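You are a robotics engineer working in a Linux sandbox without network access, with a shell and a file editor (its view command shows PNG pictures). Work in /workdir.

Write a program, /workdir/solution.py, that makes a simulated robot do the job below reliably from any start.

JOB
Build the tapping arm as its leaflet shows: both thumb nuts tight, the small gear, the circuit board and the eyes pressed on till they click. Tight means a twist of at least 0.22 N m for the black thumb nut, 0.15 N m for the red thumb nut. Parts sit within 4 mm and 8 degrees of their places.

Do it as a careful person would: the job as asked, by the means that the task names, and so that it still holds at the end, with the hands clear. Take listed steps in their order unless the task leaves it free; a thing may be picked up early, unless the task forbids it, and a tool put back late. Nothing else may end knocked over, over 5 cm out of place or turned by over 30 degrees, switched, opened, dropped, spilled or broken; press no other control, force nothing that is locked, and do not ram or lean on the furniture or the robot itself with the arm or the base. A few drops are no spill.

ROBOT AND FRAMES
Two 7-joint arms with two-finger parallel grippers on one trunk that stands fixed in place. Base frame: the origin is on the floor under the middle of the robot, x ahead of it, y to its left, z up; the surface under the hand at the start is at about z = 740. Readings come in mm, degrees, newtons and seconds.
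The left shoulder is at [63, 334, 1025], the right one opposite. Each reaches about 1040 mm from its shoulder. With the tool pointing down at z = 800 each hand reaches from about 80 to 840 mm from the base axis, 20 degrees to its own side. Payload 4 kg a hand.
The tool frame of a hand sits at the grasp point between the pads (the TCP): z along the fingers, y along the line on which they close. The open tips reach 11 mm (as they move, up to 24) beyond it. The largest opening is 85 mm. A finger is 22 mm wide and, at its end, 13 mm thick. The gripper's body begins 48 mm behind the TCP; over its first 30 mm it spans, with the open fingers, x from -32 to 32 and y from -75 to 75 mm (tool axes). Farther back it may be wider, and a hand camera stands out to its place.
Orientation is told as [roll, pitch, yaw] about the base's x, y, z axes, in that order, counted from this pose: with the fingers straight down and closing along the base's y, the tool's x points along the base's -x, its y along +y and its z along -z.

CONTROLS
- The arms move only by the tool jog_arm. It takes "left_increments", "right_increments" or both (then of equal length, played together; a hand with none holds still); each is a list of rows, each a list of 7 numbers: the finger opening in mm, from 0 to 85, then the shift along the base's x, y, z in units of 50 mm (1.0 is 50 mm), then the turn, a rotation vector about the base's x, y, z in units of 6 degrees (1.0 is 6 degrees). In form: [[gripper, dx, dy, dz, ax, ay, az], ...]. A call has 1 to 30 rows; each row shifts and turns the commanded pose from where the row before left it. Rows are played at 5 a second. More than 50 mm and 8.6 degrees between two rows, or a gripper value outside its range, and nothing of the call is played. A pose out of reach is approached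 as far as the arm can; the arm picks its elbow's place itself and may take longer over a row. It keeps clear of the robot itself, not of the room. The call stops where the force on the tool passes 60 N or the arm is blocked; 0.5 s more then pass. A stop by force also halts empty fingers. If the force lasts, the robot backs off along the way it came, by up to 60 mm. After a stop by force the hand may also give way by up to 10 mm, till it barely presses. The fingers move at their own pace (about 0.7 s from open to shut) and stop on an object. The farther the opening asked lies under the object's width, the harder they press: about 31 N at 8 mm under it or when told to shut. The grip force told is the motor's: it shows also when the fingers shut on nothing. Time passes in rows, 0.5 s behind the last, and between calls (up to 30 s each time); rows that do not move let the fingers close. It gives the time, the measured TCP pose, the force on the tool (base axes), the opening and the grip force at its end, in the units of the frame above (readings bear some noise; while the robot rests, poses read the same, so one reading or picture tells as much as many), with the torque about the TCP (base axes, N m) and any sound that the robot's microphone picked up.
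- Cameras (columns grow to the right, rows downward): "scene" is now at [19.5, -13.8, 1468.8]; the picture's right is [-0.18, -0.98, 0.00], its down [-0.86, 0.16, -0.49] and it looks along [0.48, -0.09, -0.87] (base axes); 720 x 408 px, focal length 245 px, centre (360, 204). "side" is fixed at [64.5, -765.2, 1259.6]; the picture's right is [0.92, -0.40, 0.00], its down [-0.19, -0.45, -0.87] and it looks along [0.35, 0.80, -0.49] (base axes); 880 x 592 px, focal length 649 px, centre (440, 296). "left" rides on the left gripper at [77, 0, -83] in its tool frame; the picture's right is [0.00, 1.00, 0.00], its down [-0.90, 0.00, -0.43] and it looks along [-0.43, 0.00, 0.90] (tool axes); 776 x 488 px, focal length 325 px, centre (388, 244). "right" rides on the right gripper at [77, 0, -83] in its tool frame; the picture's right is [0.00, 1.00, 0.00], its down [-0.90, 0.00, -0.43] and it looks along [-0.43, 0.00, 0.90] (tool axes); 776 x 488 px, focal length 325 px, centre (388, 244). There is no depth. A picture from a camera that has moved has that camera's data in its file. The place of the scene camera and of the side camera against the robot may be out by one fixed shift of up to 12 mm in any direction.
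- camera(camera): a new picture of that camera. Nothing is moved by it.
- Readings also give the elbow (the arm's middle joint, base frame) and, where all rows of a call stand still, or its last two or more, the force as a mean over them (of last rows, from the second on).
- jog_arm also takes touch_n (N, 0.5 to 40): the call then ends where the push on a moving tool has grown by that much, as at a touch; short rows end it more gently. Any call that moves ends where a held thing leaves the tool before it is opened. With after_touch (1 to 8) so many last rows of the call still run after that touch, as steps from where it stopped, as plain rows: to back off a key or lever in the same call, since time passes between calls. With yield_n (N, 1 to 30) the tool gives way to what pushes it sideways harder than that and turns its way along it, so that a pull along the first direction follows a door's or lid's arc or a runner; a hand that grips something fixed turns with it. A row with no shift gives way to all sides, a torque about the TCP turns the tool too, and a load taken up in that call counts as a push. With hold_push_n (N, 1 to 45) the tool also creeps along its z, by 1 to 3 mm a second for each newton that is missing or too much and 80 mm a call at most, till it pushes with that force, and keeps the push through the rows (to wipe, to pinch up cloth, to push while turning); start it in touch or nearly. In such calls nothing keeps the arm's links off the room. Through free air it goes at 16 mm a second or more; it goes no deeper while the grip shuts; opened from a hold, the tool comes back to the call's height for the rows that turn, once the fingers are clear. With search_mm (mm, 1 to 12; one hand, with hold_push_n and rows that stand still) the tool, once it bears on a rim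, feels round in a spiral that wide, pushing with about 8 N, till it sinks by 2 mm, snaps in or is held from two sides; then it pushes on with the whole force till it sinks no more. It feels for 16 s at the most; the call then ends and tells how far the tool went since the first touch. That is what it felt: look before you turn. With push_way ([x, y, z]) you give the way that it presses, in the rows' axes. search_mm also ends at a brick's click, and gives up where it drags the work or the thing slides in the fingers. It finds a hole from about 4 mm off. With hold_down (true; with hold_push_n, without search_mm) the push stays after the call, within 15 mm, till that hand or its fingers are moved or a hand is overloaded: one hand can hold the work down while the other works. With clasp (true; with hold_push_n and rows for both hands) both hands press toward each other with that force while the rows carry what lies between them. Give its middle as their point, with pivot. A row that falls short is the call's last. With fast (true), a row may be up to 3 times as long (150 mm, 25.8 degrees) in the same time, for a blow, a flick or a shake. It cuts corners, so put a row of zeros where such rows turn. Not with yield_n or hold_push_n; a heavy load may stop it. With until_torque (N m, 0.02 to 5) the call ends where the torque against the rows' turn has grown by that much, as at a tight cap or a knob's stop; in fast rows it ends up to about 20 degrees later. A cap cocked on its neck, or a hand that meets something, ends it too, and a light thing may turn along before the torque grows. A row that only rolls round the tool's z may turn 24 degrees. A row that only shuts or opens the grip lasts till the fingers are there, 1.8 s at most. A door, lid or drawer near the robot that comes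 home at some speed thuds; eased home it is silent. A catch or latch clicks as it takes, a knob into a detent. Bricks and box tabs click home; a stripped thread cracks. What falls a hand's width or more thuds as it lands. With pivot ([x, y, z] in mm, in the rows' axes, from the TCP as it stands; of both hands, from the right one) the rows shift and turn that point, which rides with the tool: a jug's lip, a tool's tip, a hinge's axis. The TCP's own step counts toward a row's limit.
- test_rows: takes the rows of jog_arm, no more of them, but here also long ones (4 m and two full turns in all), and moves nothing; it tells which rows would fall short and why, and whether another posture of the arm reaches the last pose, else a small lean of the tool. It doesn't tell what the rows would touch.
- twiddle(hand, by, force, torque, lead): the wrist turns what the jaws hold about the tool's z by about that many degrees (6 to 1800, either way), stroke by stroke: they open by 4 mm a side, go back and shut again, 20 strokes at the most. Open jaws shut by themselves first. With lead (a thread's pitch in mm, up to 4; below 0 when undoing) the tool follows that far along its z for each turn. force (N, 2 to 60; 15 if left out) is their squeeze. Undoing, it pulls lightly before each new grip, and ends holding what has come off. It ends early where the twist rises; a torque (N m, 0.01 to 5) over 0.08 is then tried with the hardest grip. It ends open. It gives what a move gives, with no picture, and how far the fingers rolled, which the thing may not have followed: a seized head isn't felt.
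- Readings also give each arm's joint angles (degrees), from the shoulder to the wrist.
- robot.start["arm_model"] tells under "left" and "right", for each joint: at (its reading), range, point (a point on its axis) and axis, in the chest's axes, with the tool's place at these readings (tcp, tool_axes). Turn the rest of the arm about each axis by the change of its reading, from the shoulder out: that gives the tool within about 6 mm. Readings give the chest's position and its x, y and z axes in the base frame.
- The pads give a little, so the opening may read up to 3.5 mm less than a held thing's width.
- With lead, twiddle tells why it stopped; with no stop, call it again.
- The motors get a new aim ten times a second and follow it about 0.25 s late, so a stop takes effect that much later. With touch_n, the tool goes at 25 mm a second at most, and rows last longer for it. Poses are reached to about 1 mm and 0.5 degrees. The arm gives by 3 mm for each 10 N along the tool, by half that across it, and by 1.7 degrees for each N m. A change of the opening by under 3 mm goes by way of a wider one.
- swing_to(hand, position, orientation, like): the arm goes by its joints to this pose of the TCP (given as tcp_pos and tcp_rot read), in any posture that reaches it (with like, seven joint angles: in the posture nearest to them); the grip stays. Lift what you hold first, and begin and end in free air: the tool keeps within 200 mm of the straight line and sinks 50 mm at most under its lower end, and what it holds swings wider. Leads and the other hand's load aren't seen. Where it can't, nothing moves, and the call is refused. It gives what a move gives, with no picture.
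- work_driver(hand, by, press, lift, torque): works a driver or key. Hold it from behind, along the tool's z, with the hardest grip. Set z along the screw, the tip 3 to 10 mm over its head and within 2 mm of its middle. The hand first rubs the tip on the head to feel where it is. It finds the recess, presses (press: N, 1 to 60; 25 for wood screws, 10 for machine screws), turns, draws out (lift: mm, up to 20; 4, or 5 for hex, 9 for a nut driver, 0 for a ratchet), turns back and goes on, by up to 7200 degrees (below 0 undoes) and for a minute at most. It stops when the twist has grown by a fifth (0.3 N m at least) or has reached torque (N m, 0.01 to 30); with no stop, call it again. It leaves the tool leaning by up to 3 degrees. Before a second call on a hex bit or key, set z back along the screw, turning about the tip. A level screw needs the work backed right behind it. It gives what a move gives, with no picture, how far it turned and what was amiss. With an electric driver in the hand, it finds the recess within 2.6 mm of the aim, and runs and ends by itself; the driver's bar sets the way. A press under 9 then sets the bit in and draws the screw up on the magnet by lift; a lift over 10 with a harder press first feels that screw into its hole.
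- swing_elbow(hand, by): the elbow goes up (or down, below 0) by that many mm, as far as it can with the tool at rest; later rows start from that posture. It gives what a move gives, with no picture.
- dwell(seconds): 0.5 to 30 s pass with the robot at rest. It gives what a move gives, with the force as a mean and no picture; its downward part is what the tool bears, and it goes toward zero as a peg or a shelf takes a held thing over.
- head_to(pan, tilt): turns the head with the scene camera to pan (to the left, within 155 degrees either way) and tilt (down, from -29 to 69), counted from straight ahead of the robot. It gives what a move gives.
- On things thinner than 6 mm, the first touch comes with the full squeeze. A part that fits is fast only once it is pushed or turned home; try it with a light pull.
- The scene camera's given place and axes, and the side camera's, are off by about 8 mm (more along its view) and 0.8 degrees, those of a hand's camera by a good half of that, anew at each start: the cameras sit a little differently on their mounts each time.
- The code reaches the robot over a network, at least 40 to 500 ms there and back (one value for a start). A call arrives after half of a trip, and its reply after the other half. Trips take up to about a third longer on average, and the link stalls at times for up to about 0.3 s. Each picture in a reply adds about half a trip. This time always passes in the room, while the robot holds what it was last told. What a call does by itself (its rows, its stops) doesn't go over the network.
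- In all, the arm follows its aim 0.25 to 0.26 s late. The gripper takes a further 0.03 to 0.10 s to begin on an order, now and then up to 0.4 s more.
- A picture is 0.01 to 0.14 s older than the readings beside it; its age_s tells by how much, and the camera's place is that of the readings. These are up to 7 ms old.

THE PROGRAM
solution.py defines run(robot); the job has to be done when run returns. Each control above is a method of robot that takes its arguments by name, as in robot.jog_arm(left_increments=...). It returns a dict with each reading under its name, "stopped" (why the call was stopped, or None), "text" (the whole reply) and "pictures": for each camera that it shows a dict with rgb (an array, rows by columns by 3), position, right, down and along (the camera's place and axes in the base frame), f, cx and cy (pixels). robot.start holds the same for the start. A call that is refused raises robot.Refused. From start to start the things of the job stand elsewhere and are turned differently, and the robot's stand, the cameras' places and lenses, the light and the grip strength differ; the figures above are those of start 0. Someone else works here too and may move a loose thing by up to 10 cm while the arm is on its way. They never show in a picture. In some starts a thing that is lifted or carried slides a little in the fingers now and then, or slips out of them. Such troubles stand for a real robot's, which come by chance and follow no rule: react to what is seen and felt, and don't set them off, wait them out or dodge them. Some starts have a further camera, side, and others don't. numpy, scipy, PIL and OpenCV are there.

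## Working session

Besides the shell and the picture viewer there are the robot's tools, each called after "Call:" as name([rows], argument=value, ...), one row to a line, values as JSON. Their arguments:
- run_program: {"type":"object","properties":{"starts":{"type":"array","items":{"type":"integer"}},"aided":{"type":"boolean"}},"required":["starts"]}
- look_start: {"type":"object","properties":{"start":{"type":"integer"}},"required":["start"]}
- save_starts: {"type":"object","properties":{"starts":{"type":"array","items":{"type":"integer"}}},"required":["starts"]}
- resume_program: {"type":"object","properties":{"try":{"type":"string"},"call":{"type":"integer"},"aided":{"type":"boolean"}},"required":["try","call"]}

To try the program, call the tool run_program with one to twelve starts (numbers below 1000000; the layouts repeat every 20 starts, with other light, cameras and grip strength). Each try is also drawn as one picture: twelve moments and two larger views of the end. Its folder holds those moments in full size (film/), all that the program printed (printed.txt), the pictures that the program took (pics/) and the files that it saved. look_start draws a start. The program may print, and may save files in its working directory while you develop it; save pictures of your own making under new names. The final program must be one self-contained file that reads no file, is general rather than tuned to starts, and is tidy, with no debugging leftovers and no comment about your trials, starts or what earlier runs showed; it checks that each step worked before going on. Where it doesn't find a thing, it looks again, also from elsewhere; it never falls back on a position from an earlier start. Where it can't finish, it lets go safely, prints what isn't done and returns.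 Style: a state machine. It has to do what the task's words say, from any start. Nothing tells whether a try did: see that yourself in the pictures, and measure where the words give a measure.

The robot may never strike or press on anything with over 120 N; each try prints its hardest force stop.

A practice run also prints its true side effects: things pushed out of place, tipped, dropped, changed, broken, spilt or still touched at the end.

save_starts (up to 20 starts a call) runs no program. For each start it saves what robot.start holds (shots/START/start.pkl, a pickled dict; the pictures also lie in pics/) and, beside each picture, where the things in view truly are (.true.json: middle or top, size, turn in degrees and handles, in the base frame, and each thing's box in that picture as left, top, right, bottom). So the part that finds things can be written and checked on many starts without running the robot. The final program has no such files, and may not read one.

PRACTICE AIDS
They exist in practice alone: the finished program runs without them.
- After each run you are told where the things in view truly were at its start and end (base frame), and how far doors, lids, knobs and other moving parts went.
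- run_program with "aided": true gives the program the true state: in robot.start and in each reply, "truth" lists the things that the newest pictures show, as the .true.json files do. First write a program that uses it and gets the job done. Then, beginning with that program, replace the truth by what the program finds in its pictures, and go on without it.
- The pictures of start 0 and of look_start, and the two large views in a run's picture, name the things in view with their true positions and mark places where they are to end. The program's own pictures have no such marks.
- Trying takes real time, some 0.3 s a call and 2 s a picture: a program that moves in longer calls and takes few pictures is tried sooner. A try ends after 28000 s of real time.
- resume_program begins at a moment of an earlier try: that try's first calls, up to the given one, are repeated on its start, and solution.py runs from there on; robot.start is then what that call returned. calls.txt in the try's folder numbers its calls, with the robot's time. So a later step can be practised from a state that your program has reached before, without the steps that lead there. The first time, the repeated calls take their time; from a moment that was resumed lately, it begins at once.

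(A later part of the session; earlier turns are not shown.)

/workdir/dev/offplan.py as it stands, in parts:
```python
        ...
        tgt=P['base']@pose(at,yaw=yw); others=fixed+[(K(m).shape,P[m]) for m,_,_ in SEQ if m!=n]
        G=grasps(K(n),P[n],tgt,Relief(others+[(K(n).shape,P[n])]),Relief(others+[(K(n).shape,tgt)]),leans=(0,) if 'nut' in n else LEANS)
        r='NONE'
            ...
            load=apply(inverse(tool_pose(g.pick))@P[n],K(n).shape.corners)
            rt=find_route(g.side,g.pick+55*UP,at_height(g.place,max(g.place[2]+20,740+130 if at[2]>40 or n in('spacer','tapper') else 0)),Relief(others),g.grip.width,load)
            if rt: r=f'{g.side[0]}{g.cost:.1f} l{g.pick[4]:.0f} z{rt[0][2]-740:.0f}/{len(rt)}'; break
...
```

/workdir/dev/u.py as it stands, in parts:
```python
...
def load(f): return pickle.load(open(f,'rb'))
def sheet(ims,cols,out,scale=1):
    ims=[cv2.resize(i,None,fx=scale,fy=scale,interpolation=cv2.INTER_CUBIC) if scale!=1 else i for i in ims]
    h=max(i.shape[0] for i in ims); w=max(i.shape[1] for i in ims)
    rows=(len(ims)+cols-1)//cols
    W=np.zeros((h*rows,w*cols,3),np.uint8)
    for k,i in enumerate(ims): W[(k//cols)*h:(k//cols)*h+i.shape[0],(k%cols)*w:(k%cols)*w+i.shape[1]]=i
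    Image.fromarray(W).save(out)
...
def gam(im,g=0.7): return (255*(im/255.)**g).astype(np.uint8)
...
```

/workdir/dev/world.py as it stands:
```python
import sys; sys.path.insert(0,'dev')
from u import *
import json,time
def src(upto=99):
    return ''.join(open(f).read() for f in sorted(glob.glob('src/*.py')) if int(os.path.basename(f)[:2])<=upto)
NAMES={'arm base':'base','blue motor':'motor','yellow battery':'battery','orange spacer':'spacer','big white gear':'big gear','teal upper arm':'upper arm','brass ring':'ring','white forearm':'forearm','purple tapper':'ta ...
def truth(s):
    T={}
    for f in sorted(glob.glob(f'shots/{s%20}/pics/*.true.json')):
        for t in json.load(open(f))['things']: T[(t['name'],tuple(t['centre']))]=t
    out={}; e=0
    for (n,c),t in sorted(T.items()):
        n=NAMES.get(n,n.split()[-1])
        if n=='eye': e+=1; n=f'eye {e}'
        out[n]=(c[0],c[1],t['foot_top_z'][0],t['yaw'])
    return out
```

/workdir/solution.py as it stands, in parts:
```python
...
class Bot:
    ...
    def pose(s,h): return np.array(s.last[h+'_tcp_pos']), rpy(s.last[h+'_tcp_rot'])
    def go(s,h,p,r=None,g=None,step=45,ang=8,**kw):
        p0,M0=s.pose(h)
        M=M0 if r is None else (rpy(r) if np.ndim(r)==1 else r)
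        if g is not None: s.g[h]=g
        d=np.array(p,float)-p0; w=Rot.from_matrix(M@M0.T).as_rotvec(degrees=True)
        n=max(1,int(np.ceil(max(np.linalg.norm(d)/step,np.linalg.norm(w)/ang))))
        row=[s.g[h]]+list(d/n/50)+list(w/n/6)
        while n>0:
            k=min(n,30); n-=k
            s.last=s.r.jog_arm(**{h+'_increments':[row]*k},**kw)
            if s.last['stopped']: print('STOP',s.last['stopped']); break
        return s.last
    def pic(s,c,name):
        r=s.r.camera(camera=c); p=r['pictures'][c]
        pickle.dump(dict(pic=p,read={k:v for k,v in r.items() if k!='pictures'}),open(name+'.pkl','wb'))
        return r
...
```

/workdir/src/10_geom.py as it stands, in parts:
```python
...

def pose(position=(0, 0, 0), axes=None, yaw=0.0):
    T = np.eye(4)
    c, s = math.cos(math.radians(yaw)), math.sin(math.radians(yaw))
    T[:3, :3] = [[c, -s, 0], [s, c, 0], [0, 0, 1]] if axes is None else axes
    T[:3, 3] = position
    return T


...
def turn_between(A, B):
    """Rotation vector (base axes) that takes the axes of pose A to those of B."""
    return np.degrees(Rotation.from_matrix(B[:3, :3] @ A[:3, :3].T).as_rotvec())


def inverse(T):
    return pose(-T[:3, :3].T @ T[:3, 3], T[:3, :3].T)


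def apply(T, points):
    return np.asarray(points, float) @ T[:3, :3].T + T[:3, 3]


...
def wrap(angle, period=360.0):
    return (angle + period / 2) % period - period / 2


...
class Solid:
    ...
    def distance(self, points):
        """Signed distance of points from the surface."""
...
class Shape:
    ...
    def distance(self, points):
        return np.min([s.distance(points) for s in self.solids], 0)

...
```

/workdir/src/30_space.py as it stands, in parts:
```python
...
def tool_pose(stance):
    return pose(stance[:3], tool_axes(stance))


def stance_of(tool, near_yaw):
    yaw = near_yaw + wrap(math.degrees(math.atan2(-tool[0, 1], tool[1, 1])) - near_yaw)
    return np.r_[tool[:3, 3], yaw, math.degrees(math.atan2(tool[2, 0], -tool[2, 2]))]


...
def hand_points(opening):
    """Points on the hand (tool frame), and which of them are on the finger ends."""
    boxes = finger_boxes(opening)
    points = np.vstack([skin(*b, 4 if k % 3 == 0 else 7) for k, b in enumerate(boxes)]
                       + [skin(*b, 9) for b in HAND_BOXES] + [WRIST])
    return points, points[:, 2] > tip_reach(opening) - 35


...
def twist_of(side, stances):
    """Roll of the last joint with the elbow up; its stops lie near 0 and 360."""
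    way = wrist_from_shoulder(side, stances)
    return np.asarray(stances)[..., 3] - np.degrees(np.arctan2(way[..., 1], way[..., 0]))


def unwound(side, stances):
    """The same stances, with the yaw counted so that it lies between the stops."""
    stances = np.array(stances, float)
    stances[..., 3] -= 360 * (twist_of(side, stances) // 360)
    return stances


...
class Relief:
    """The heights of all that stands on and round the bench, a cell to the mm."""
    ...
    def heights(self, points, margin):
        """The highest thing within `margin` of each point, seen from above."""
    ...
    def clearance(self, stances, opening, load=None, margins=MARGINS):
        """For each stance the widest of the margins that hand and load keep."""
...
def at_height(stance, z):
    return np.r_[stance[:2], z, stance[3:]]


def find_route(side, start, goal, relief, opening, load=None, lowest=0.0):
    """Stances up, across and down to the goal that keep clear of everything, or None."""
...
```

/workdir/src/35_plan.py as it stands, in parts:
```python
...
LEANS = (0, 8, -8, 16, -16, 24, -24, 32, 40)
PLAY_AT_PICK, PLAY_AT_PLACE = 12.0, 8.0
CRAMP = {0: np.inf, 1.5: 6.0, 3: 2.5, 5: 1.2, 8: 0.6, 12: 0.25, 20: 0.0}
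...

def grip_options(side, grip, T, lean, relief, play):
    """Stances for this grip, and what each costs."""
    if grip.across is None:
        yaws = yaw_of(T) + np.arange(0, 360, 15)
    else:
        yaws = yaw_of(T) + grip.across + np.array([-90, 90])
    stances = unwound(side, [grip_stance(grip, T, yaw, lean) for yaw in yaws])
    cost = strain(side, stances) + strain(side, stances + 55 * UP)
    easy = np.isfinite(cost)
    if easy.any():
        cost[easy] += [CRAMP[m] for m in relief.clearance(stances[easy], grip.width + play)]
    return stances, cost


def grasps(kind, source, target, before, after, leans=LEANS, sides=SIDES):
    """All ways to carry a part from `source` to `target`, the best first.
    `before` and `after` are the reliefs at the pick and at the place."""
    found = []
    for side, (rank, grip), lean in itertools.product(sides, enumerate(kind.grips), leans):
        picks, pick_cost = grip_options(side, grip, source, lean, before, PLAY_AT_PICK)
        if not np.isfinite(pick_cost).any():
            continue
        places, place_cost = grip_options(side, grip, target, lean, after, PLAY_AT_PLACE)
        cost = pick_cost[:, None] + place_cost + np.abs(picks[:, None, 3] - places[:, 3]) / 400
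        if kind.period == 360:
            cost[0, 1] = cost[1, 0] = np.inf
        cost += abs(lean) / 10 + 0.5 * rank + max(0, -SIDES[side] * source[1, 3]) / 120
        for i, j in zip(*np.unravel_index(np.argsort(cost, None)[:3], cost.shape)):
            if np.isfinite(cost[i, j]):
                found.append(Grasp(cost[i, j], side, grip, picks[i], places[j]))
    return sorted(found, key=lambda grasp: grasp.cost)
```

```bash
cd /workdir; python - <<'E'
s=open('src/35_plan.py').read()
s=s.replace('''    for side, (rank, grip), lean in itertools.product(sides, enumerate(kind.grips), leans):
        picks, pick_cost = grip_options(side, grip, source, lean, before, PLAY_AT_PICK)
        if not np.isfinite(pick_cost).any():
            continue
        places, place_cost = grip_options(side, grip, target, lean, after, PLAY_AT_PLACE)
''','''    for side, (rank, grip), lean in itertools.product(sides, enumerate(kind.grips), leans):
        picks, pick_cost = grip_options(side, kind, grip, source, lean, relief, PLAY_AT_PICK)
        if not np.isfinite(pick_cost).any():
            continue
        places, place_cost = grip_options(side, kind, grip, target, lean, relief, PLAY_AT_PLACE)
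''')
s=s.replace('def grasps(kind, source, target, before, after, leans=LEANS, sides=SIDES):','def grasps(kind, source, target, relief, leans=LEANS, sides=SIDES):')
s=s.replace('''the best first.
    `before` and `after` are the reliefs at the pick and at the place."""''','''the best first."""''')
s=s.replace('def grip_options(side, grip, T, lean, relief, play):','def grip_options(side, kind, grip, T, lean, relief, play):')
s=s.replace('''        cost[easy] += [CRAMP[m] for m in relief.clearance(stances[easy], grip.width + play)]
''','''        cost[easy] += [CRAMP[m] for m in relief.clearance(stances[easy], grip.width + play)]
    if grip.across is not None and lean:
        points, on_finger = hand_points(round(grip.width))
        for k, stance in enumerate(stances):
            if kind.shape.distance(apply(inverse(T) @ tool_pose(stance), points[~on_finger])).min() < 5:
                cost[k] = np.inf
''')
open('src/35_plan.py','w').write(s)
s=open('dev/offplan.py').read()
s=s.replace("Relief(others+[(K(n).shape,P[n])]),Relief(others+[(K(n).shape,tgt)])","Relief(others)")
open('dev/offplan.py','w').write(s)
E
cat > src/40_arm.py <<'E'


# --------------------------------------------------------------------------
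# Moving an arm
# --------------------------------------------------------------------------

class Arm:
    def __init__(self, robot, side):
        self.robot, self.side = robot, side
        self.read(robot.start)
        self.opening = min(85.0, self.width)
        self.adopt_reading()

    def read(self, reply):
        def own(name):
            return reply[f"{self.side}_{name}"]

        axes = Rotation.from_euler("xyz", own("tcp_rot"), degrees=True).as_matrix() * [-1, 1, -1]
        self.tool = pose(own("tcp_pos"), axes)
        self.force, self.torque = np.array(own("ft_force")), np.array(own("torque"))
        self.width, self.joints = own("width"), own("joint angles")
        self.reply = reply

    def adopt_reading(self):
        """Take the measured pose as the commanded one, as the robot does after a stop."""
        self.aim = self.tool.copy()
        stance = stance_of(self.tool, 0.0)
        twist = 180 - SIDES[self.side] * self.joints[6]
        self.stance = stance_of(self.tool, stance[3] + twist - twist_of(self.side, stance))

    def rows(self, stances, pace):
        """Rows along straight legs through the stances; long legs ease in and out."""
        rows, aim, start = [], self.aim, self.stance
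        for end in stances:
            goal = tool_pose(end)
            angle = max(np.hypot(*(end - start)[3:]), np.linalg.norm(turn_between(aim, goal)))
            count = max(1, math.ceil(np.linalg.norm(goal[:3, 3] - aim[:3, 3]) / pace), math.ceil(angle / 7.8))
            shares = np.cumsum([0.3, 0.7] + [1] * (count - 1) + [0.7, 0.3] if pace > 15 and count > 1 else [1] * count)
            for share in shares / shares[-1]:
                ahead = tool_pose(start + (end - start) * share)
                rows.append([self.opening, *(ahead[:3, 3] - aim[:3, 3]) / 50, *turn_between(aim, ahead) / 6])
                aim = ahead
            start = end
        return rows

    def play(self, rows, **options):
        """Plays the rows; tells why they stopped, if they did."""
        for k in range(0, len(rows), 30):
            chunk = [[float(value) for value in row] for row in rows[k:k + 30]]
            self.read(self.robot.jog_arm(**{f"{self.side}_increments": chunk}, **options))
            if self.reply["stopped"]:
                self.adopt_reading()
                return self.reply["stopped"]
        return None

    def move(self, *stances, opening=None, pace=40.0, **options):
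        if opening is not None:
            self.opening = float(np.clip(opening, 0, 85))
        stopped = self.play(self.rows(stances, pace), **options)
        if not stopped:
            self.stance, self.aim = np.array(stances[-1], float), tool_pose(stances[-1])
        return stopped

    def still(self, count=1):
        return [[self.opening, 0, 0, 0, 0, 0, 0]] * count

    def set_jaws(self, opening):
        self.opening = float(np.clip(opening, 0, 85))
        self.play(self.still(2))

    def push(self, newtons, rows=5, **options):
        """Presses straight down; the commanded pose goes along."""
        self.play(self.still(rows), hold_push_n=newtons, push_way=[0, 0, -1], **options)
        self.adopt_reading()

    def call(self, control, **arguments):
        self.read(getattr(self.robot, control)(hand=self.side, **arguments))
        self.adopt_reading()
E
cat > dev/mk.py <<'E'
"""python dev/mk.py [extra.py] [upto] -> solution.py"""
import sys,glob,os
upto=int(sys.argv[2]) if len(sys.argv)>2 else 99
s=''.join(open(f).read() for f in sorted(glob.glob('src/*.py')) if int(os.path.basename(f)[:2])<=upto)
if len(sys.argv)>1: s+='\n\n'+open(sys.argv[1]).read()
open('solution.py','w').write(s); compile(s,'solution.py','exec'); print(len(s.splitlines()),'lines')
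E
cat > dev/x1.py <<'E'
import pickle
NAMES={'arm base':'base','blue motor':'motor','yellow battery':'battery','orange spacer':'spacer','big white gear':'big gear','teal upper arm':'upper arm','brass ring':'ring','white forearm':'forearm','purple tapper':'tapper','small red gear':'small gear','green circuit board':'board','black thumb nut':'black nut','red thumb nut':'red nut','googly eye':'eye'}
def run(robot):
    np.set_printoptions(precision=1,suppress=True,linewidth=200)
    P={};e=0
    for t in robot.start['truth']:
        n=NAMES.get(t['name'],t['name'].split()[-1])
        if n=='eye': e+=1; n=f'eye {e}'
        P[n]=pose((*t['centre'][:2],t['foot_top_z'][0]),yaw=t['yaw'])
    print(list(P)); print(robot.start['truth'][0])
    A={s:Arm(robot,s) for s in SIDES}
    def show(a,t): print(t,a.reply['clock'],stance_of(a.tool,a.stance[3]),'F',a.force,'w',a.width,'j',np.array(a.joints))
    park={'left':unwound('left',[260,620,1080,100,0]),'right':unwound('right',[260,-620,1080,-100,0])}
    for s,a in A.items():
        show(a,'start'); print(a.stance,twist_of(s,a.stance))
        a.move(at_height(a.stance,1120))
        g=unwound(s,[430,SIDES[s]*330,1120,SIDES[s]*70,0])
        az=0;like=[0,10,0,80,0,90,110]
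        a.call('swing_to',position=list(g[:3]),orientation=[0,0,float(wrap(g[3]))],like=like); print(a.reply['text'][:300]); show(a,'swung')
        a.call('swing_elbow',by=200); print(a.reply['text'][:300]); show(a,'elbow')
        r=robot.test_rows(**{s+'_increments':[[85,-2,0,-6,0,0,0],[85,12,0,0,0,0,0],[85,-10,0,0,0,0,40]]}); print(r)
        r=robot.test_rows(**{s+'_increments':[[85,0,0,-2,0,0,0]]}); print(r)
        print(a.move(park[s])); show(a,'parked')
    SEQ=[('battery',(*BATTERY_BAY,18),0),('motor',(*MOTOR_BAY,18),0),('board',(*SOCKET,21.5),0),('small gear',(*MOTOR_BAY,45),0),('spacer',(*POST,18),0),('big gear',(*POST,47),0),('upper arm',(-10,20,57),0),('ring',(*POST,70),0),('black nut',(*POST,79),0),
    ('forearm',(67.5,-10,70),-53.13),('tapper',(*CUP,18),0),('red nut',(*ELBOW,84),0),('eye 1',(72+13.6,-16+10.2,83),0),('eye 2',(72-13.6,-16-10.2,83),0)]
    Tx,Ty=P['tapper'][:2,3]; K=lambda n:KINDS[n.rstrip(' 12')]
    lf=P.get('leaflet',pose((Tx+237,Ty+330,740),yaw=-90))
    fixed=[(SURROUNDINGS,pose((Tx-150,Ty+710,740))),(BASE,P['base']),(LEAFLET,lf@pose(yaw=90)),(BLOCK,pose((Tx,Ty,740)))]
    last=None
    def pic(a,name):
        r=robot.camera(camera=a.side); pickle.dump(dict(pic=r['pictures'][a.side],tool=a.tool,width=a.width,truth=r.get('truth')),open(name.replace(' ','_')+'.pkl','wb'))
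        p=r['pictures'][a.side]; print('   cam in tool',np.round(apply(inverse(a.tool),p['position']),1))
    for n,at,yw in SEQ:
        print('=====',n)
        tgt=P['base']@pose(at,yaw=yw); others=fixed+[(K(m).shape,P[m]) for m,_,_ in SEQ if m!=n]; R=Relief(others)
        G=grasps(K(n),P[n],tgt,R,leans=(0,) if 'nut' in n else LEANS)
        if not G: print('no grasp'); continue
        g=G[0]; a=A[g.side]; full=Relief(others+[(K(n).shape,P[n])])
        if last and last is not a: last.move(*find_route(last.side,last.stance,park[last.side],full,last.opening))
        last=a; op=g.grip.width+12
        print(a.move(*find_route(a.side,a.stance,g.pick+55*UP,full,op),opening=op)); show(a,'hover'); pic(a,n+'_hover')
        a.move(g.pick+12*UP); print(a.move(g.pick,pace=3,touch_n=5)); show(a,'down')
        a.set_jaws(0); show(a,'shut')
        hold=inverse(tool_pose(g.pick))@P[n]; load=apply(hold,K(n).shape.corners)
        top=R.heights(apply(tool_pose(g.place),load),1.5).max(); over=g.place+(top-tgt[2,3]+10)*UP
        a.move(g.pick+55*UP)
        print(a.move(*find_route(a.side,a.stance,over,R,g.grip.width,load))); show(a,'over'); pic(a,n+'_over')
        print(a.move(g.place-2*UP,pace=2.5,touch_n=4)); show(a,'touch'); print('  gap %.1f'%(a.tool[2,3]-g.place[2]))
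        if a.tool[2,3]-g.place[2]>2.5 and 'nut' not in n and n not in('board','small gear','eye 1','eye 2'):
            a.push(8,search_mm=4); print(a.reply['text'][:400]); show(a,'search')
            print(a.move(at_height(a.stance,g.place[2]-2),pace=2.5,touch_n=6)); show(a,'touch'); print('  gap %.1f'%(a.tool[2,3]-g.place[2]))
        if n in('board','small gear','eye 1','eye 2'):
            for f in (8,14,20,28):
                a.push(f); show(a,f'push {f}'); print('   ',{k:v for k,v in a.reply.items() if 'sound' in k},a.reply['stopped'])
                if 'click' in a.reply['text']: print(a.reply['text']); break
        if 'nut' in n:
            a.push(5); show(a,'push')
            for k in range(3):
                a.call('twiddle',by=1800,torque=0.3 if 'black' in n else 0.2,lead=1.5); print(a.reply['text'][:500]); show(a,'twiddled')
                if 'twist' in a.reply['text'][:300]: break
        a.set_jaws(g.grip.width+8); a.move(over+30*UP); show(a,'up'); pic(a,n+'_after'); P[n]=tgt
    a.move(*find_route(a.side,a.stance,park[a.side],R,a.opening))
E
python dev/mk.py dev/x1.py 40
```

```text
653 lines
```

Call:
run_program(starts=[13], aided=true)

```text
start 13: the program ran to its end; ended at 678 s after 216 calls; force stops 0; side effects: none; picture: runs/006_start13/film.png
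truly, at the start (base frame, mm): arm base middle [542.0, 16.0, 786.0], turned -86.0 degrees; blue motor middle [430.0, 191.0, 759.0], turned -93.0 degrees; yellow battery middle [588.0, 289.0, 749.0], turned 108.0 degrees; orange spacer middle [608.0, 234.0, 754.0], turned -9.0 degrees; big white gear middle [490.0, 273.0, 745.0], turned -110.0 degrees; teal upper arm middle [652.0, -350.0, 759.0], turned 170.0 degrees; brass ring middle [384.0, 128.0, 744.0], turned 52.0 degrees; white forearm middle [421.0, -203.0, 750.0], turned -108.0 degrees; purple tapper middle [505.0, -340.0, 790.0], turned -90.0 degrees; small red gear middle [396.0, 245.0, 746.0], turned 126.0 degrees; green circuit board middle [408.0, 46.0, 746.0], turned 116.0 degrees; black thumb nut middle [469.0, -441.0, 747.0], turned -61.0 degrees; red thumb nut middle [513.0, -283.0, 746.0], turned -168.0 degrees; googly eye middle [716.0, -281.0, 747.0], turned -36.0 degrees; googly eye middle [565.0, -180.0, 747.0], turned -7.0 degrees; leaflet middle [742.0, -10.0, 873.0], turned -90.0 degrees
truly, at the end (base frame, mm): arm base middle [541.0, 14.0, 786.0], turned -86.0 degrees; blue motor middle [519.0, 77.0, 777.0], turned -86.0 degrees; yellow battery middle [502.0, -2.0, 767.0], turned 94.0 degrees; orange spacer middle [557.0, 80.0, 772.0], turned -11.0 degrees; big white gear middle [556.0, 79.0, 792.0], turned -116.0 degrees; teal upper arm middle [560.0, 24.0, 821.0], turned -85.0 degrees; brass ring middle [556.0, 80.0, 828.0], turned 35.0 degrees; white forearm middle [544.0, -62.0, 815.0], turned -125.0 degrees; purple tapper middle [618.0, -71.0, 776.0], turned 85.0 degrees; small red gear middle [519.0, 77.0, 793.0], turned 124.0 degrees; green circuit board middle [594.0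, -63.0, 764.0], turned 95.0 degrees; black thumb nut middle [635.0, 93.0, 757.0], turned -90.0 degrees; red thumb nut middle [626.0, -3.0, 746.0], turned 169.0 degrees; googly eye middle [545.0, -73.0, 824.0], turned 82.0 degrees; googly eye middle [539.0, -63.0, 766.0], turned 160.0 degrees; lid middle [600.0, 570.0, 908.0], turned -95.0 degrees
 -35.8  57.2 -87.3]
None
over 623.7 [545.8 -69.9 868.5 184.  -16. ] F [ 0.4  0.3 -0.1] w 16.5 j [ 22.9  53.1  -4.6  57.8  -2.5  83.9 -21.4]
   cam in tool [ 76.6   0.7 -83.5]
None
touch 626.8 [545.6 -69.8 850.  184.  -15.9] F [-0.1  1.2 -0.3] w 16.5 j [ 22.8  54.1  -4.6  59.3  -2.5  81.3 -21.3]
  gap -1.9
push 8 628.7 [546.4 -69.7 843.1 183.9 -15.7] F [ 0.6 -1.7  6.7] w 16.5 j [ 22.9  54.6  -4.5  59.7  -2.4  80.3 -21.2]
    {} None
push 14 630.6 [547.3 -70.2 841.2 184.1 -15.5] F [-2.  -3.5 12.9] w 16.5 j [ 22.7  54.6  -4.6  59.9  -2.4  79.8 -21. ]
    {} None
push 20 632.5 [547.9 -70.  840.1 184.1 -15.3] F [-2.8 -3.3 20.3] w 16.5 j [ 22.5  54.6  -4.7  60.3  -2.5  79.3 -20.7]
    {} None
push 28 634.4 [548.6 -69.8 838.9 184.1 -15.1] F [-3.1 -6.4 28.6] w 16.5 j [ 22.4  54.5  -4.7  60.6  -2.5  78.7 -20.5]
    {} None
up 638.7 [543.2 -69.7 881.1 183.7 -16.7] F [-0.2 -0.6  0.3] w 25.5 j [ 23.6  53.   -4.   55.8  -2.2  87.1 -22.5]
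   cam in tool [ 77.3   0.1 -83. ]
===== eye 2
None
hover 644.3 [ 562.3 -180.2  803.7  113.    -0.8] F [-0.3  0.1 -0.3] w 29.4 j [ 25.   45.2  15.1  87.7 -14.7  50.1 -71.5]
   cam in tool [ 76.9  -0.6 -82.8]
stopped in row 3 (right hand): the force on the tool changed by as much as was asked; the commanded pose now lies on the row's line, as far along as the tool got
down 648.3 [ 562.2 -178.4  764.   112.5   -0.7] F [-0.9 -0.8  1.7] w 29.4 j [ 24.8  48.9  14.3  89.  -16.1  45.1 -71.1]
shut 650.0 [ 562.8 -178.5  764.5  112.5   -0.7] F [1.  1.8 2.5] w 16.7 j [ 24.7  48.8  14.2  89.  -16.1  45.  -71. ]
None
over 655.5 [519.7 -44.7 864.6 109.2  -0.4] F [-0.4  0.9 -0.7] w 16.7 j [ 41.5  41.4  17.6  82.1 -13.9  58.6 -91.6]
   cam in tool [ 77.6  -0.3 -83.1]
None
touch 658.6 [520.4 -45.7 846.5 109.2  -0.4] F [-0.3 -0.1  0.9] w 16.7 j [ 41.2  42.7  17.2  83.2 -14.4  56.1 -91.1]
  gap -3.3
push 8 660.5 [520.1 -45.2 841.7 109.2  -0.3] F [-0.8 -0.3  5.9] w 16.7 j [ 41.3  43.1  17.1  83.6 -14.5  55.3 -91.1]
    {} None
push 14 662.5 [520.6 -44.5 838.6 109.2  -0.3] F [-2.8 -0.3 14.9] w 16.7 j [ 41.4  43.3  17.1  83.9 -14.6  54.5 -91.1]
    {} None
push 20 664.4 [520.8 -44.4 837.9 109.1   0.1] F [-4.3 -1.9 20.2] w 16.7 j [ 41.8  43.3  17.4  84.1 -14.4  54.2 -91.4]
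    {} None
push 28 666.2 [520.9 -44.6 837.1 109.1   0.2] F [-5.4 -4.2 26.4] w 16.7 j [ 41.9  43.3  17.4  84.3 -14.4  53.7 -91.4]
    {} None
up 671.1 [519.3 -44.8 880.9 109.   -0.4] F [ 0.1  0.4 -0.6] w 24.9 j [ 41.5  40.7  17.9  79.9 -13.7  62.3 -92.1]
   cam in tool [ 77.2  -0.4 -82.6]
```

```bash
cd /workdir; cut -c1-420 runs/006_start13/printed.txt | grep -v '^None' | grep -v 'cam in' | sed -e 's/ j \[.*//' -e 's/the force on the tool changed.*/TOUCH/' | head -215 | grep -v -E '^(hover|up|shut|over|left_|right_|chest|head|clock)' | head -150
```

```text
['base', 'motor', 'battery', 'spacer', 'big gear', 'upper arm', 'ring', 'forearm', 'tapper', 'small gear', 'board', 'black nut', 'red nut', 'eye 1', 'eye 2', 'leaflet']
{'name': 'arm base', 'centre': [542.0, 16.0, 786.0], 'size': [240.0, 140.0, 92.0], 'yaw': -86.0, 'tilt': 0, 'foot_top_z': [740.0, 831.0]}
start 0.0 [ 468.6  275.4 1082.2    0.    -0. ] F [0.2 0.7 0.2] w 85.2
[ 468.6  275.4 1082.2    0.    -0. ] 7.611175765799202
swung 4.5 [ 430.1  329.8 1119.7   70.1   -0. ] F [-0.4 -0.4  0. ] w 85.2
left hand out of reac
elbow 5.7 [ 430.1  329.8 1119.7   70.    -0. ] F [-0.7 -0.6  0.4] w 85.2
{'stopped': None, 'text': 'left hand would fall short: row 2, 3 (row 2: joint 4 at its end (1 is at the shoulder); short by 139.0 mm and 0.0 degrees; another posture of the arm reaches the last pose)', 'left hand would fall short': 'row 2, 3 (row 2: joint 4 at its end (1 is at the shoulder); short by 139.0 mm and 0.0 degrees; another posture of the arm reaches the last pose)', 'truth': [{'name': 'arm base', 'centre':
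{'stopped': None, 'text': 'every row is in reach', 'every row is in reach': '', 'truth': [{'name': 'arm base', 'centre': [542.0, 16.0, 786.0], 'size': [240.0, 140.0, 92.0], 'yaw': -86.0, 'tilt': 0, 'foot_top_z': [740.0, 831.0]}, {'name': 'blue motor', 'centre': [430.0, 191.0, 759.0], 'size': [40.0, 20.0, 39.0], 'yaw': -93.0, 'tilt': 0, 'foot_top_z': [740.0, 779.0]}, {'name': 'yellow battery', 'centre': [588.0, 289.0,
parked 10.0 [ 259.8  621.2 1080.3  100.     0.2] F [ 0.4  0.6 -0.8] w 85.2
start 0.0 [ 512.  -182.  1045.6  360.    -0. ] F [ 0.3 -1.   0.6] w 84.9
[ 512.  -182.  1045.6  360.    -0. ] 341.86981308749904
swung 15.0 [ 429.8 -330.4 1120.2  289.9    0.1] F [-0.1 -0.2  0.1] w 84.9
elbow 16.2 [ 430.  -330.1 1120.   290.     0.1] F [-0.4  1.  -0.2] w 84.9
{'stopped': None, 'text': 'right hand would fall short: row 2, 3 (row 2: joint 4 at its end (1 is at the shoulder); short by 139.0 mm and 0.0 degrees; another posture of the arm reaches the last pose)', 'right hand would fall short': 'row 2, 3 (row 2: joint 4 at its end (1 is at the shoulder); short by 139.0 mm and 0.0 degrees; another posture of the arm reaches the last pose)', 'truth': [{'name': 'arm base', 'centre
{'stopped': None, 'text': 'every row is in reach', 'every row is in reach': '', 'truth': [{'name': 'arm base', 'centre': [542.0, 16.0, 786.0], 'size': [240.0, 140.0, 92.0], 'yaw': -86.0, 'tilt': 0, 'foot_top_z': [740.0, 831.0]}, {'name': 'blue motor', 'centre': [430.0, 191.0, 759.0], 'size': [40.0, 20.0, 39.0], 'yaw': -93.0, 'tilt': 0, 'foot_top_z': [740.0, 779.0]}, {'name': 'yellow battery', 'centre': [588.0, 289.0,
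parked 20.3 [ 259.3 -620.9 1081.4  260.    -0.1] F [ 0.  -0.3  0.2] w 84.9
===== battery
down 30.5 [588.4 288.6 770.2 197.9  -0.2] F [ 0.2 -0.3  0. ] w 60.4
touch 41.6 [503.3   0.8 788.5 184.1   0. ] F [-0.1 -0.6  2.4] w 48.1
  gap 0.7
===== motor
down 53.9 [429.3 190.3 774.7 176.9   8. ] F [-0.7  0.4  0.1] w 51.9
stopped in row 8 (left hand): TOUCH
touch 63.5 [519.9  79.1 793.1 183.7   8.1] F [-0.9  0.6 -0.1] w 40.0
  gap 1.3
===== board
down 76.5 [406.8  45.6 764.8 116.2  -0.1] F [ 0.5 -0.5 -0.7] w 37.6
touch 87.4 [595.  -60.4 784.6  94.4  -0.2] F [-0.6  0.6  1. ] w 26.2
  gap -2.8
push 8 89.3 [594.8 -60.  783.5  94.3  -0.2] F [-4.5  4.2  8.8] w 26.2
    {} None
push 14 91.2 [594.8 -60.1 783.4  94.3  -0.2] F [-6.8  6.3 15.1] w 26.2
    {} None
push 20 93.1 [594.8 -60.1 783.4  94.3  -0.2] F [-8.4  7.  20.1] w 26.2
    {} None
push 28 95.0 [594.8 -60.  783.4  94.3  -0.2] F [-13.1  10.7  29.2] w 26.2
    {} None
===== small gear
stopped in row 2 (left hand): TOUCH
down 108.8 [396.3 245.1 763.4 170.9  -0. ] F [-0.9 -0.3  0.5] w 33.0
touch 117.8 [521.6  78.8 810.2 169.    0.2] F [-0.4 -0.2  0.7] w 20.6
  gap -2.0
push 8 119.7 [521.8  78.7 810.  169.    0.2] F [-2.   1.1  8.9] w 20.6
    {} None
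push 14 121.6 [522.2  78.6 810.  169.    0.2] F [-3.1  2.1 14.4] w 20.6
    {} None
push 20 123.5 [522.7  78.6 809.8 169.1   0.4] F [-5.1  2.5 20.9] w 20.6
    {} None
push 28 125.4 [522.9  78.7 808.1 169.    0.6] F [-5.2  3.2 26.9] w 20.6
    {} None
===== spacer
stopped in row 4 (left hand): TOUCH
down 137.9 [607.  234.2 763.5 185.8  -0.6] F [0.8 0.1 1.3] w 32.5
touch 148.6 [556.4  82.  793.5 184.4   0.2] F [ 1.7 -0.2  0. ] w 19.8
  gap -2.6
===== big gear
down 161.1 [490.2 272.6 761.8 205.2   0.1] F [ 0.4 -0.1  0.3] w 62.5
touch 172.1 [557.8  81.9 805.7 199.2   0.2] F [ 1.8  2.1 -1.1] w 48.9
  gap -4.2
===== upper arm
down 190.7 [ 656.  -352.7  770.   170.1   16. ] F [-0.7 -0.5  0.6] w 31.6
touch 203.2 [560.3  30.7 828.1 273.7  15.8] F [1.7 2.3 4.5] w 20.2
  gap 2.8
search 220.3 [559.8  28.9 827.2 275.1  15.3] F [ 4.6 -3.3  4.7] w 20.2
stopped in row 2 (right hand): TOUCH
touch 222.0 [559.7  28.5 827.3 275.1  15.3] F [-0.9  0.3  0.9] w 20.2
  gap 2.0
===== ring
down 241.8 [383.1 128.2 766.3  67.4   0.1] F [-0.5 -0.4 -0.4] w 36.0
stopped in row 3 (left hand): TOUCH
touch 250.9 [557.6  81.7 853.1  64.6   0.1] F [ 1.1 -0.1  0.7] w 22.1
  gap 17.1
right
search 257.6 [555.3  79.2 835.   64.5  -0. ] F [ 0.7 -0.5  0.5] w 22.1
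touch 258.7 [555.6  79.1 834.8  64.5  -0. ] F [ 0.5 -0.6  1.6] w 22.1
  gap -1.2
===== black nut
down 279.1 [ 471.5 -439.4  766.1   89.5    0.1] F [ 0.9 -0.5  0.1] w 45.8
touch 290.3 [561.5  87.2 853.7  94.4  -0.3] F [-1.5  0.7 14.1] w 34.1
  gap 8.4
push 292.2 [561.1  87.  853.9  94.4  -0.2] F [1.4 1.1 6.2] w 34.1
rig
twiddled 312.3 [558.5  82.2 852.1 224.5  -0.6] F [-0.3 -1.1  0.3] w 7.7
rig
twiddled 351.1 [556.   79.6 852.3 123.3  -0.3] F [-0.7  0.   0.2] w 14.1
```

View /workdir/runs/006_start13/film.png

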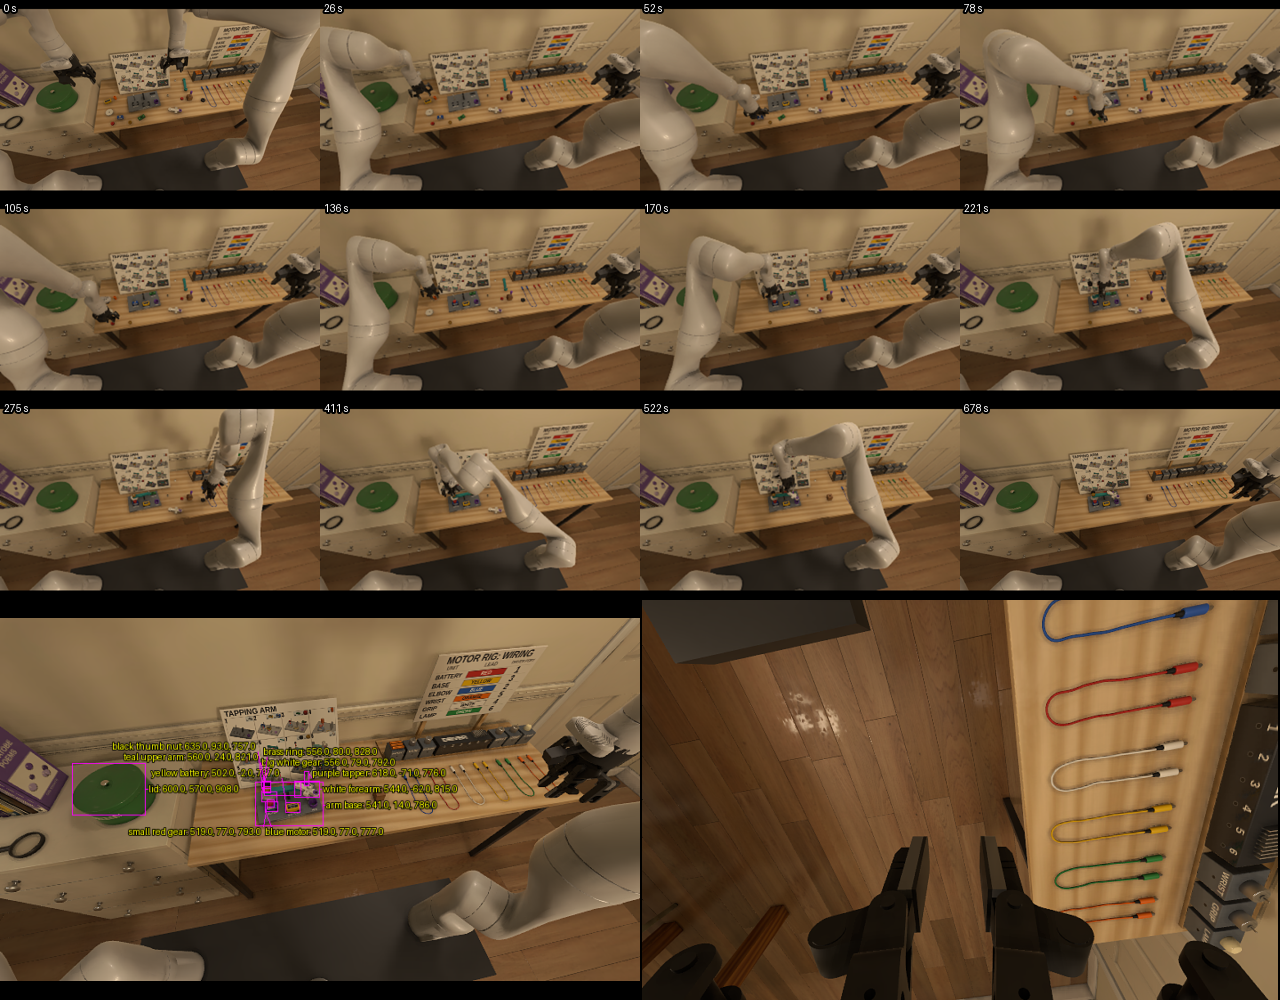

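```bash
cd /workdir; grep -n -A14 '^touch 250.9' runs/006_start13/printed.txt | cut -c1-200 | tail -13; grep -n -A12 '^push 292' runs/006_start13/printed.txt | cut -c1-400; grep -E '^(start|swung|elbow|parked|hover|over)' runs/006_start13/printed.txt | head -24 | sed 's/F \[.*\] w//'; head -30 runs/006_start13/calls.txt | tr '\n' ';'
cat > /tmp/a.py <<'E'
import sys; sys.path.insert(0,'dev')
from u import *
ims=[gam(load(f'runs/006_start13/{n}.pkl')['pic']['rgb'][100:488,188:588][::-1,::-1]) for n in ['board_over','board_after','small_gear_over','small_gear_after','upper_arm_over','upper_arm_after','black_nut_over','black_nut_after']]
sheet(ims,4,'dev/t.png')
E
python /tmp/a.py
```

```text
210-clock: 257.6
211-left_tcp_pos: [555.3, 79.2, 835.0]
212-left_tcp_rot: [-0.4, 0.0, 64.5]
213-left_ft_force: [0.7, -0.5, 0.5]
214-left_mean force: [-0.04, -0.65, 5.56]
215-left_torque: [0.02, -0.03, -0.02]
216-left_width: 22.1
217-left_finger_force: 39.4
218-left_joint angles: [19.0, 45.6, -14.0, 80.0, 12.2, 55.4, 79.7]
219-left_elbow: [344.5, 236.7, 1317.8]
220-right_tcp_pos: [261.6, -618.7, 1078.9]
221-right_tcp_rot: [0.0, 0.0, -99.8]
222-right
242:push 292.2 [561.1  87.  853.9  94.4  -0.2] F [1.4 1.1 6.2] w 34.1 j [  52.8   58.9   35.9   52.1  -31.2   76.4 -110. ]
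243-clock: 312.3
244-left_tcp_pos: [258.7, 620.3, 1079.0]
245-left_tcp_rot: [-0.2, 0.0, 99.8]
246-left_ft_force: [-0.1, -0.9, 0.0]
247-left_mean force: [0.04, 0.03, 0.09]
248-left_torque: [0.0, 0.04, 0.02]
249-left_width: 32.3
250-left_finger_force: 0.2
251-left_joint angles: [-44.2, 5.4, 13.2, 94.8, -1.4, 79.8, 137.8]
252-left_elbow: [84.9, 363.8, 1442.9]
253-right_tcp_pos: [558.5, 82.2, 852.1]
254-right_tcp_rot: [0.4, -0.6, -135.5]
start 0.0 [ 468.6  275.4 1082.2    0.    -0. ]  85.2 j [-26.   19.7 -47.9  82.6  14.6  84.1 158.3]
swung 4.5 [ 430.1  329.8 1119.7   70.1   -0. ]  85.2 j [ -3.4   7.8  -3.9  84.5   0.5  87.7 109.4]
elbow 5.7 [ 430.1  329.8 1119.7   70.    -0. ]  85.2 j [ -3.4   7.8  -3.9  84.5   0.6  87.7 109.5]
parked 10.0 [ 259.8  621.2 1080.3  100.     0.2]  85.2 j [-35.1   5.7  23.4  94.5  -2.5  80.4 138.9]
start 0.0 [ 512.  -182.  1045.6  360.    -0. ]  84.9 j [ -9.2  30.  -46.5  75.9  21.5  82.9 144.1]
swung 15.0 [ 429.8 -330.4 1120.2  289.9    0.1]  84.9 j [ -5.1   7.8  -5.7  84.4   0.7  87.8 109.3]
elbow 16.2 [ 430.  -330.1 1120.   290.     0.1]  84.9 j [ -5.1   7.9  -5.8  84.4   0.8  87.9 109.4]
parked 20.3 [ 259.3 -620.9 1081.4  260.    -0.1]  84.9 j [-36.3   5.5  21.9  94.5  -2.   80.3 138.4]
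hover 26.3 [588.6 287.2 824.  197.9  -0.3]  60.4 j [ 17.7  44.3  22.7  86.6 -19.7  53.3  -6.8]
over 38.5 [503.5   0.3 804.2 184.1   0. ]  48.1 j [ 47.8  48.   20.2  82.4 -18.7  52.9 -26.5]
hover 49.5 [428.7 190.1 829.3 176.9   8. ]  51.9 j [ 36.5  26.7  18.5 122.2 -14.1  25.2  -4.9]
over 60.2 [520.5  79.  810.1 183.8   8.2]  40.0 j [ 46.1  41.7  23.4  97.  -17.7  38.1 -19.4]
hover 72.3 [407.   44.9 821.4 116.1  -0.1]  37.6 j [ 40.5  35.3   1.8 103.8  -1.5  41.1  26. ]
over 84.9 [594.6 -61.1 795.8  94.4  -0.2]  26.2 j [35.4 62.  -1.9 50.   2.  68.1 48.5]
hover 104.9 [396.2 244.8 804.2 170.8   0.1]  33.0 j [ 23.8  29.   13.4 124.4 -14.6  27.9  10.1]
over 115.5 [522.1  80.1 818.6 169.    0.1]  20.6 j [ 37.3  43.2  15.2  88.3 -13.7  50.1  -6.3]
hover 133.4 [608.5 233.6 819.  185.9  -0.6]  32.5 j [ 19.5  47.2  17.7  80.  -15.9  55.8  -3.9]
over 146.1 [557.1  81.8 805.  184.4   0.2]  19.8 j [ 36.2  47.9  17.3  81.7 -15.9  52.7 -19. ]
hover 156.9 [492.3 273.1 817.8 205.3  -0. ]  62.5 j [ 22.6  35.6  22.2 107.  -19.3  41.2 -14.8]
over 169.7 [557.7  81.8 803.8 199.3   0.2]  48.9 j [ 37.7  48.2  20.5  82.1 -19.3  52.7 -31.1]
hover 186.5 [ 655.  -351.9  824.2  170.1   16. ]  31.6 j [ 14.3  43.7  25.2  91.8 -27.3  33.9  13.1]
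over 200.7 [560.2  30.3 838.  273.7  16. ]  20.2 j [ 25.9  48.1  -4.8  75.1 -14.   50.8  73. ]
hover 237.6 [384.2 128.6 820.6  67.4   0.1]  36.0 j [ 21.9  30.6 -13.2 115.9  11.4  35.2  69.8]
over 248.9 [557.6  81.6 853.3  64.6   0.1]  22.1 j [ 18.6  44.6 -14.1  78.2  11.5  58.5  80.6]
1 1.0 s jog_arm;2 4.5 s swing_to;3 5.7 s swing_elbow;4 6.2 s test_rows;5 6.6 s test_rows;6 10.0 s jog_arm;7 11.9 s jog_arm;8 15.0 s swing_to;9 16.2 s swing_elbow;10 16.6 s test_rows;11 17.0 s test_rows;12 20.3 s jog_arm;13 26.3 s jog_arm;14 26.7 s camera;15 28.8 s jog_arm;16 30.5 s jog_arm;17 32.2 s jog_arm;18 34.1 s jog_arm;19 38.5 s jog_arm;20 38.9 s camera;21 41.6 s jog_arm;22 43.1 s jog_arm;23 45.0 s jog_arm;24 45.4 s camera;25 49.5 s jog_arm;26 49.9 s camera;27 52.1 s jog_arm;28 53.9 s jog_arm;29 55.5 s jog_arm;30 57.5 s jog_arm;
```

View /workdir/dev/t.png

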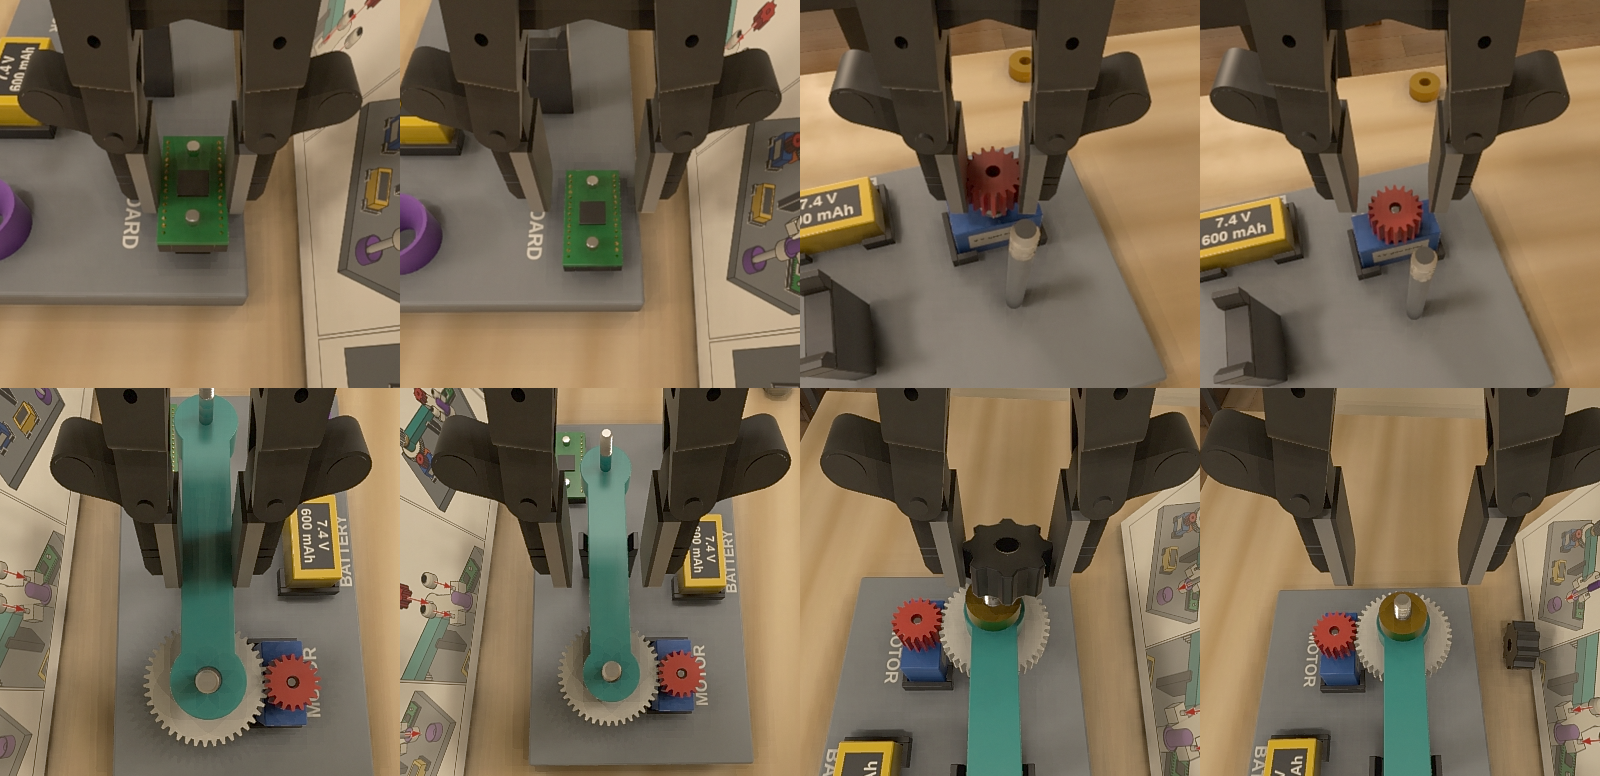

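```bash
cd /workdir; cat > dev/x2.py <<'E'
def run(robot):
    np.set_printoptions(precision=1,suppress=True,linewidth=200)
    a=Arm(robot,'right'); b=Arm(robot,'left'); b0=b.tool.copy()
    def show(t,cam=False):
        b.read(a.reply); s=''
        if cam:
            p=robot.camera(camera='right')['pictures']['right']; s=f" cam {apply(inverse(a.tool),p['position'])} camw {p['position']-apply(a.aim,[77,0,-83])}"
        print(t,a.reply['clock'],'err',a.tool[:3,3]-a.aim[:3,3],turn_between(a.aim,a.tool),'idle',b.tool[:3,3]-b0[:3,3],s)
    g=unwound('right',[450,-250,900,-70,0]); a.move(at_height(g,1050),g); show('go',1)
    for k in range(3): a.read(robot.dwell(seconds=1)); show('dwell',1)
    for k in range(4): a.play(a.still(1)); show('still',k%2)
    for k in range(4): a.move(g+[0,0,100*((k+1)%2),0,0]); show('updown',k%2)
    for k in range(4): a.move(g+[0,200*((k+1)%2),0,0,0]); show('side',k%2)
    for k in range(4): a.move(g+[0,0,0,-120*((k+1)%2),0]); show('yaw',k%2)
    for k in range(8): a.move(g+[0.4*(k+1),0,0,0,0]); show('tiny')
    for k in range(4): a.move(g+[0,0,-10*((k+1)%2),0,0],pace=2.5,touch_n=4); show('touchmode')
    for k in range(3):
        a.adopt_reading(); a.move(g); show('adopt',1)
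    a.read(robot.dwell(seconds=20)); show('dwell20',1)
    a.read(robot.dwell(seconds=20)); show('dwell20',1)
    print(a.reply['text'])
E
python dev/mk.py dev/x2.py 40
```

```text
612 lines
```

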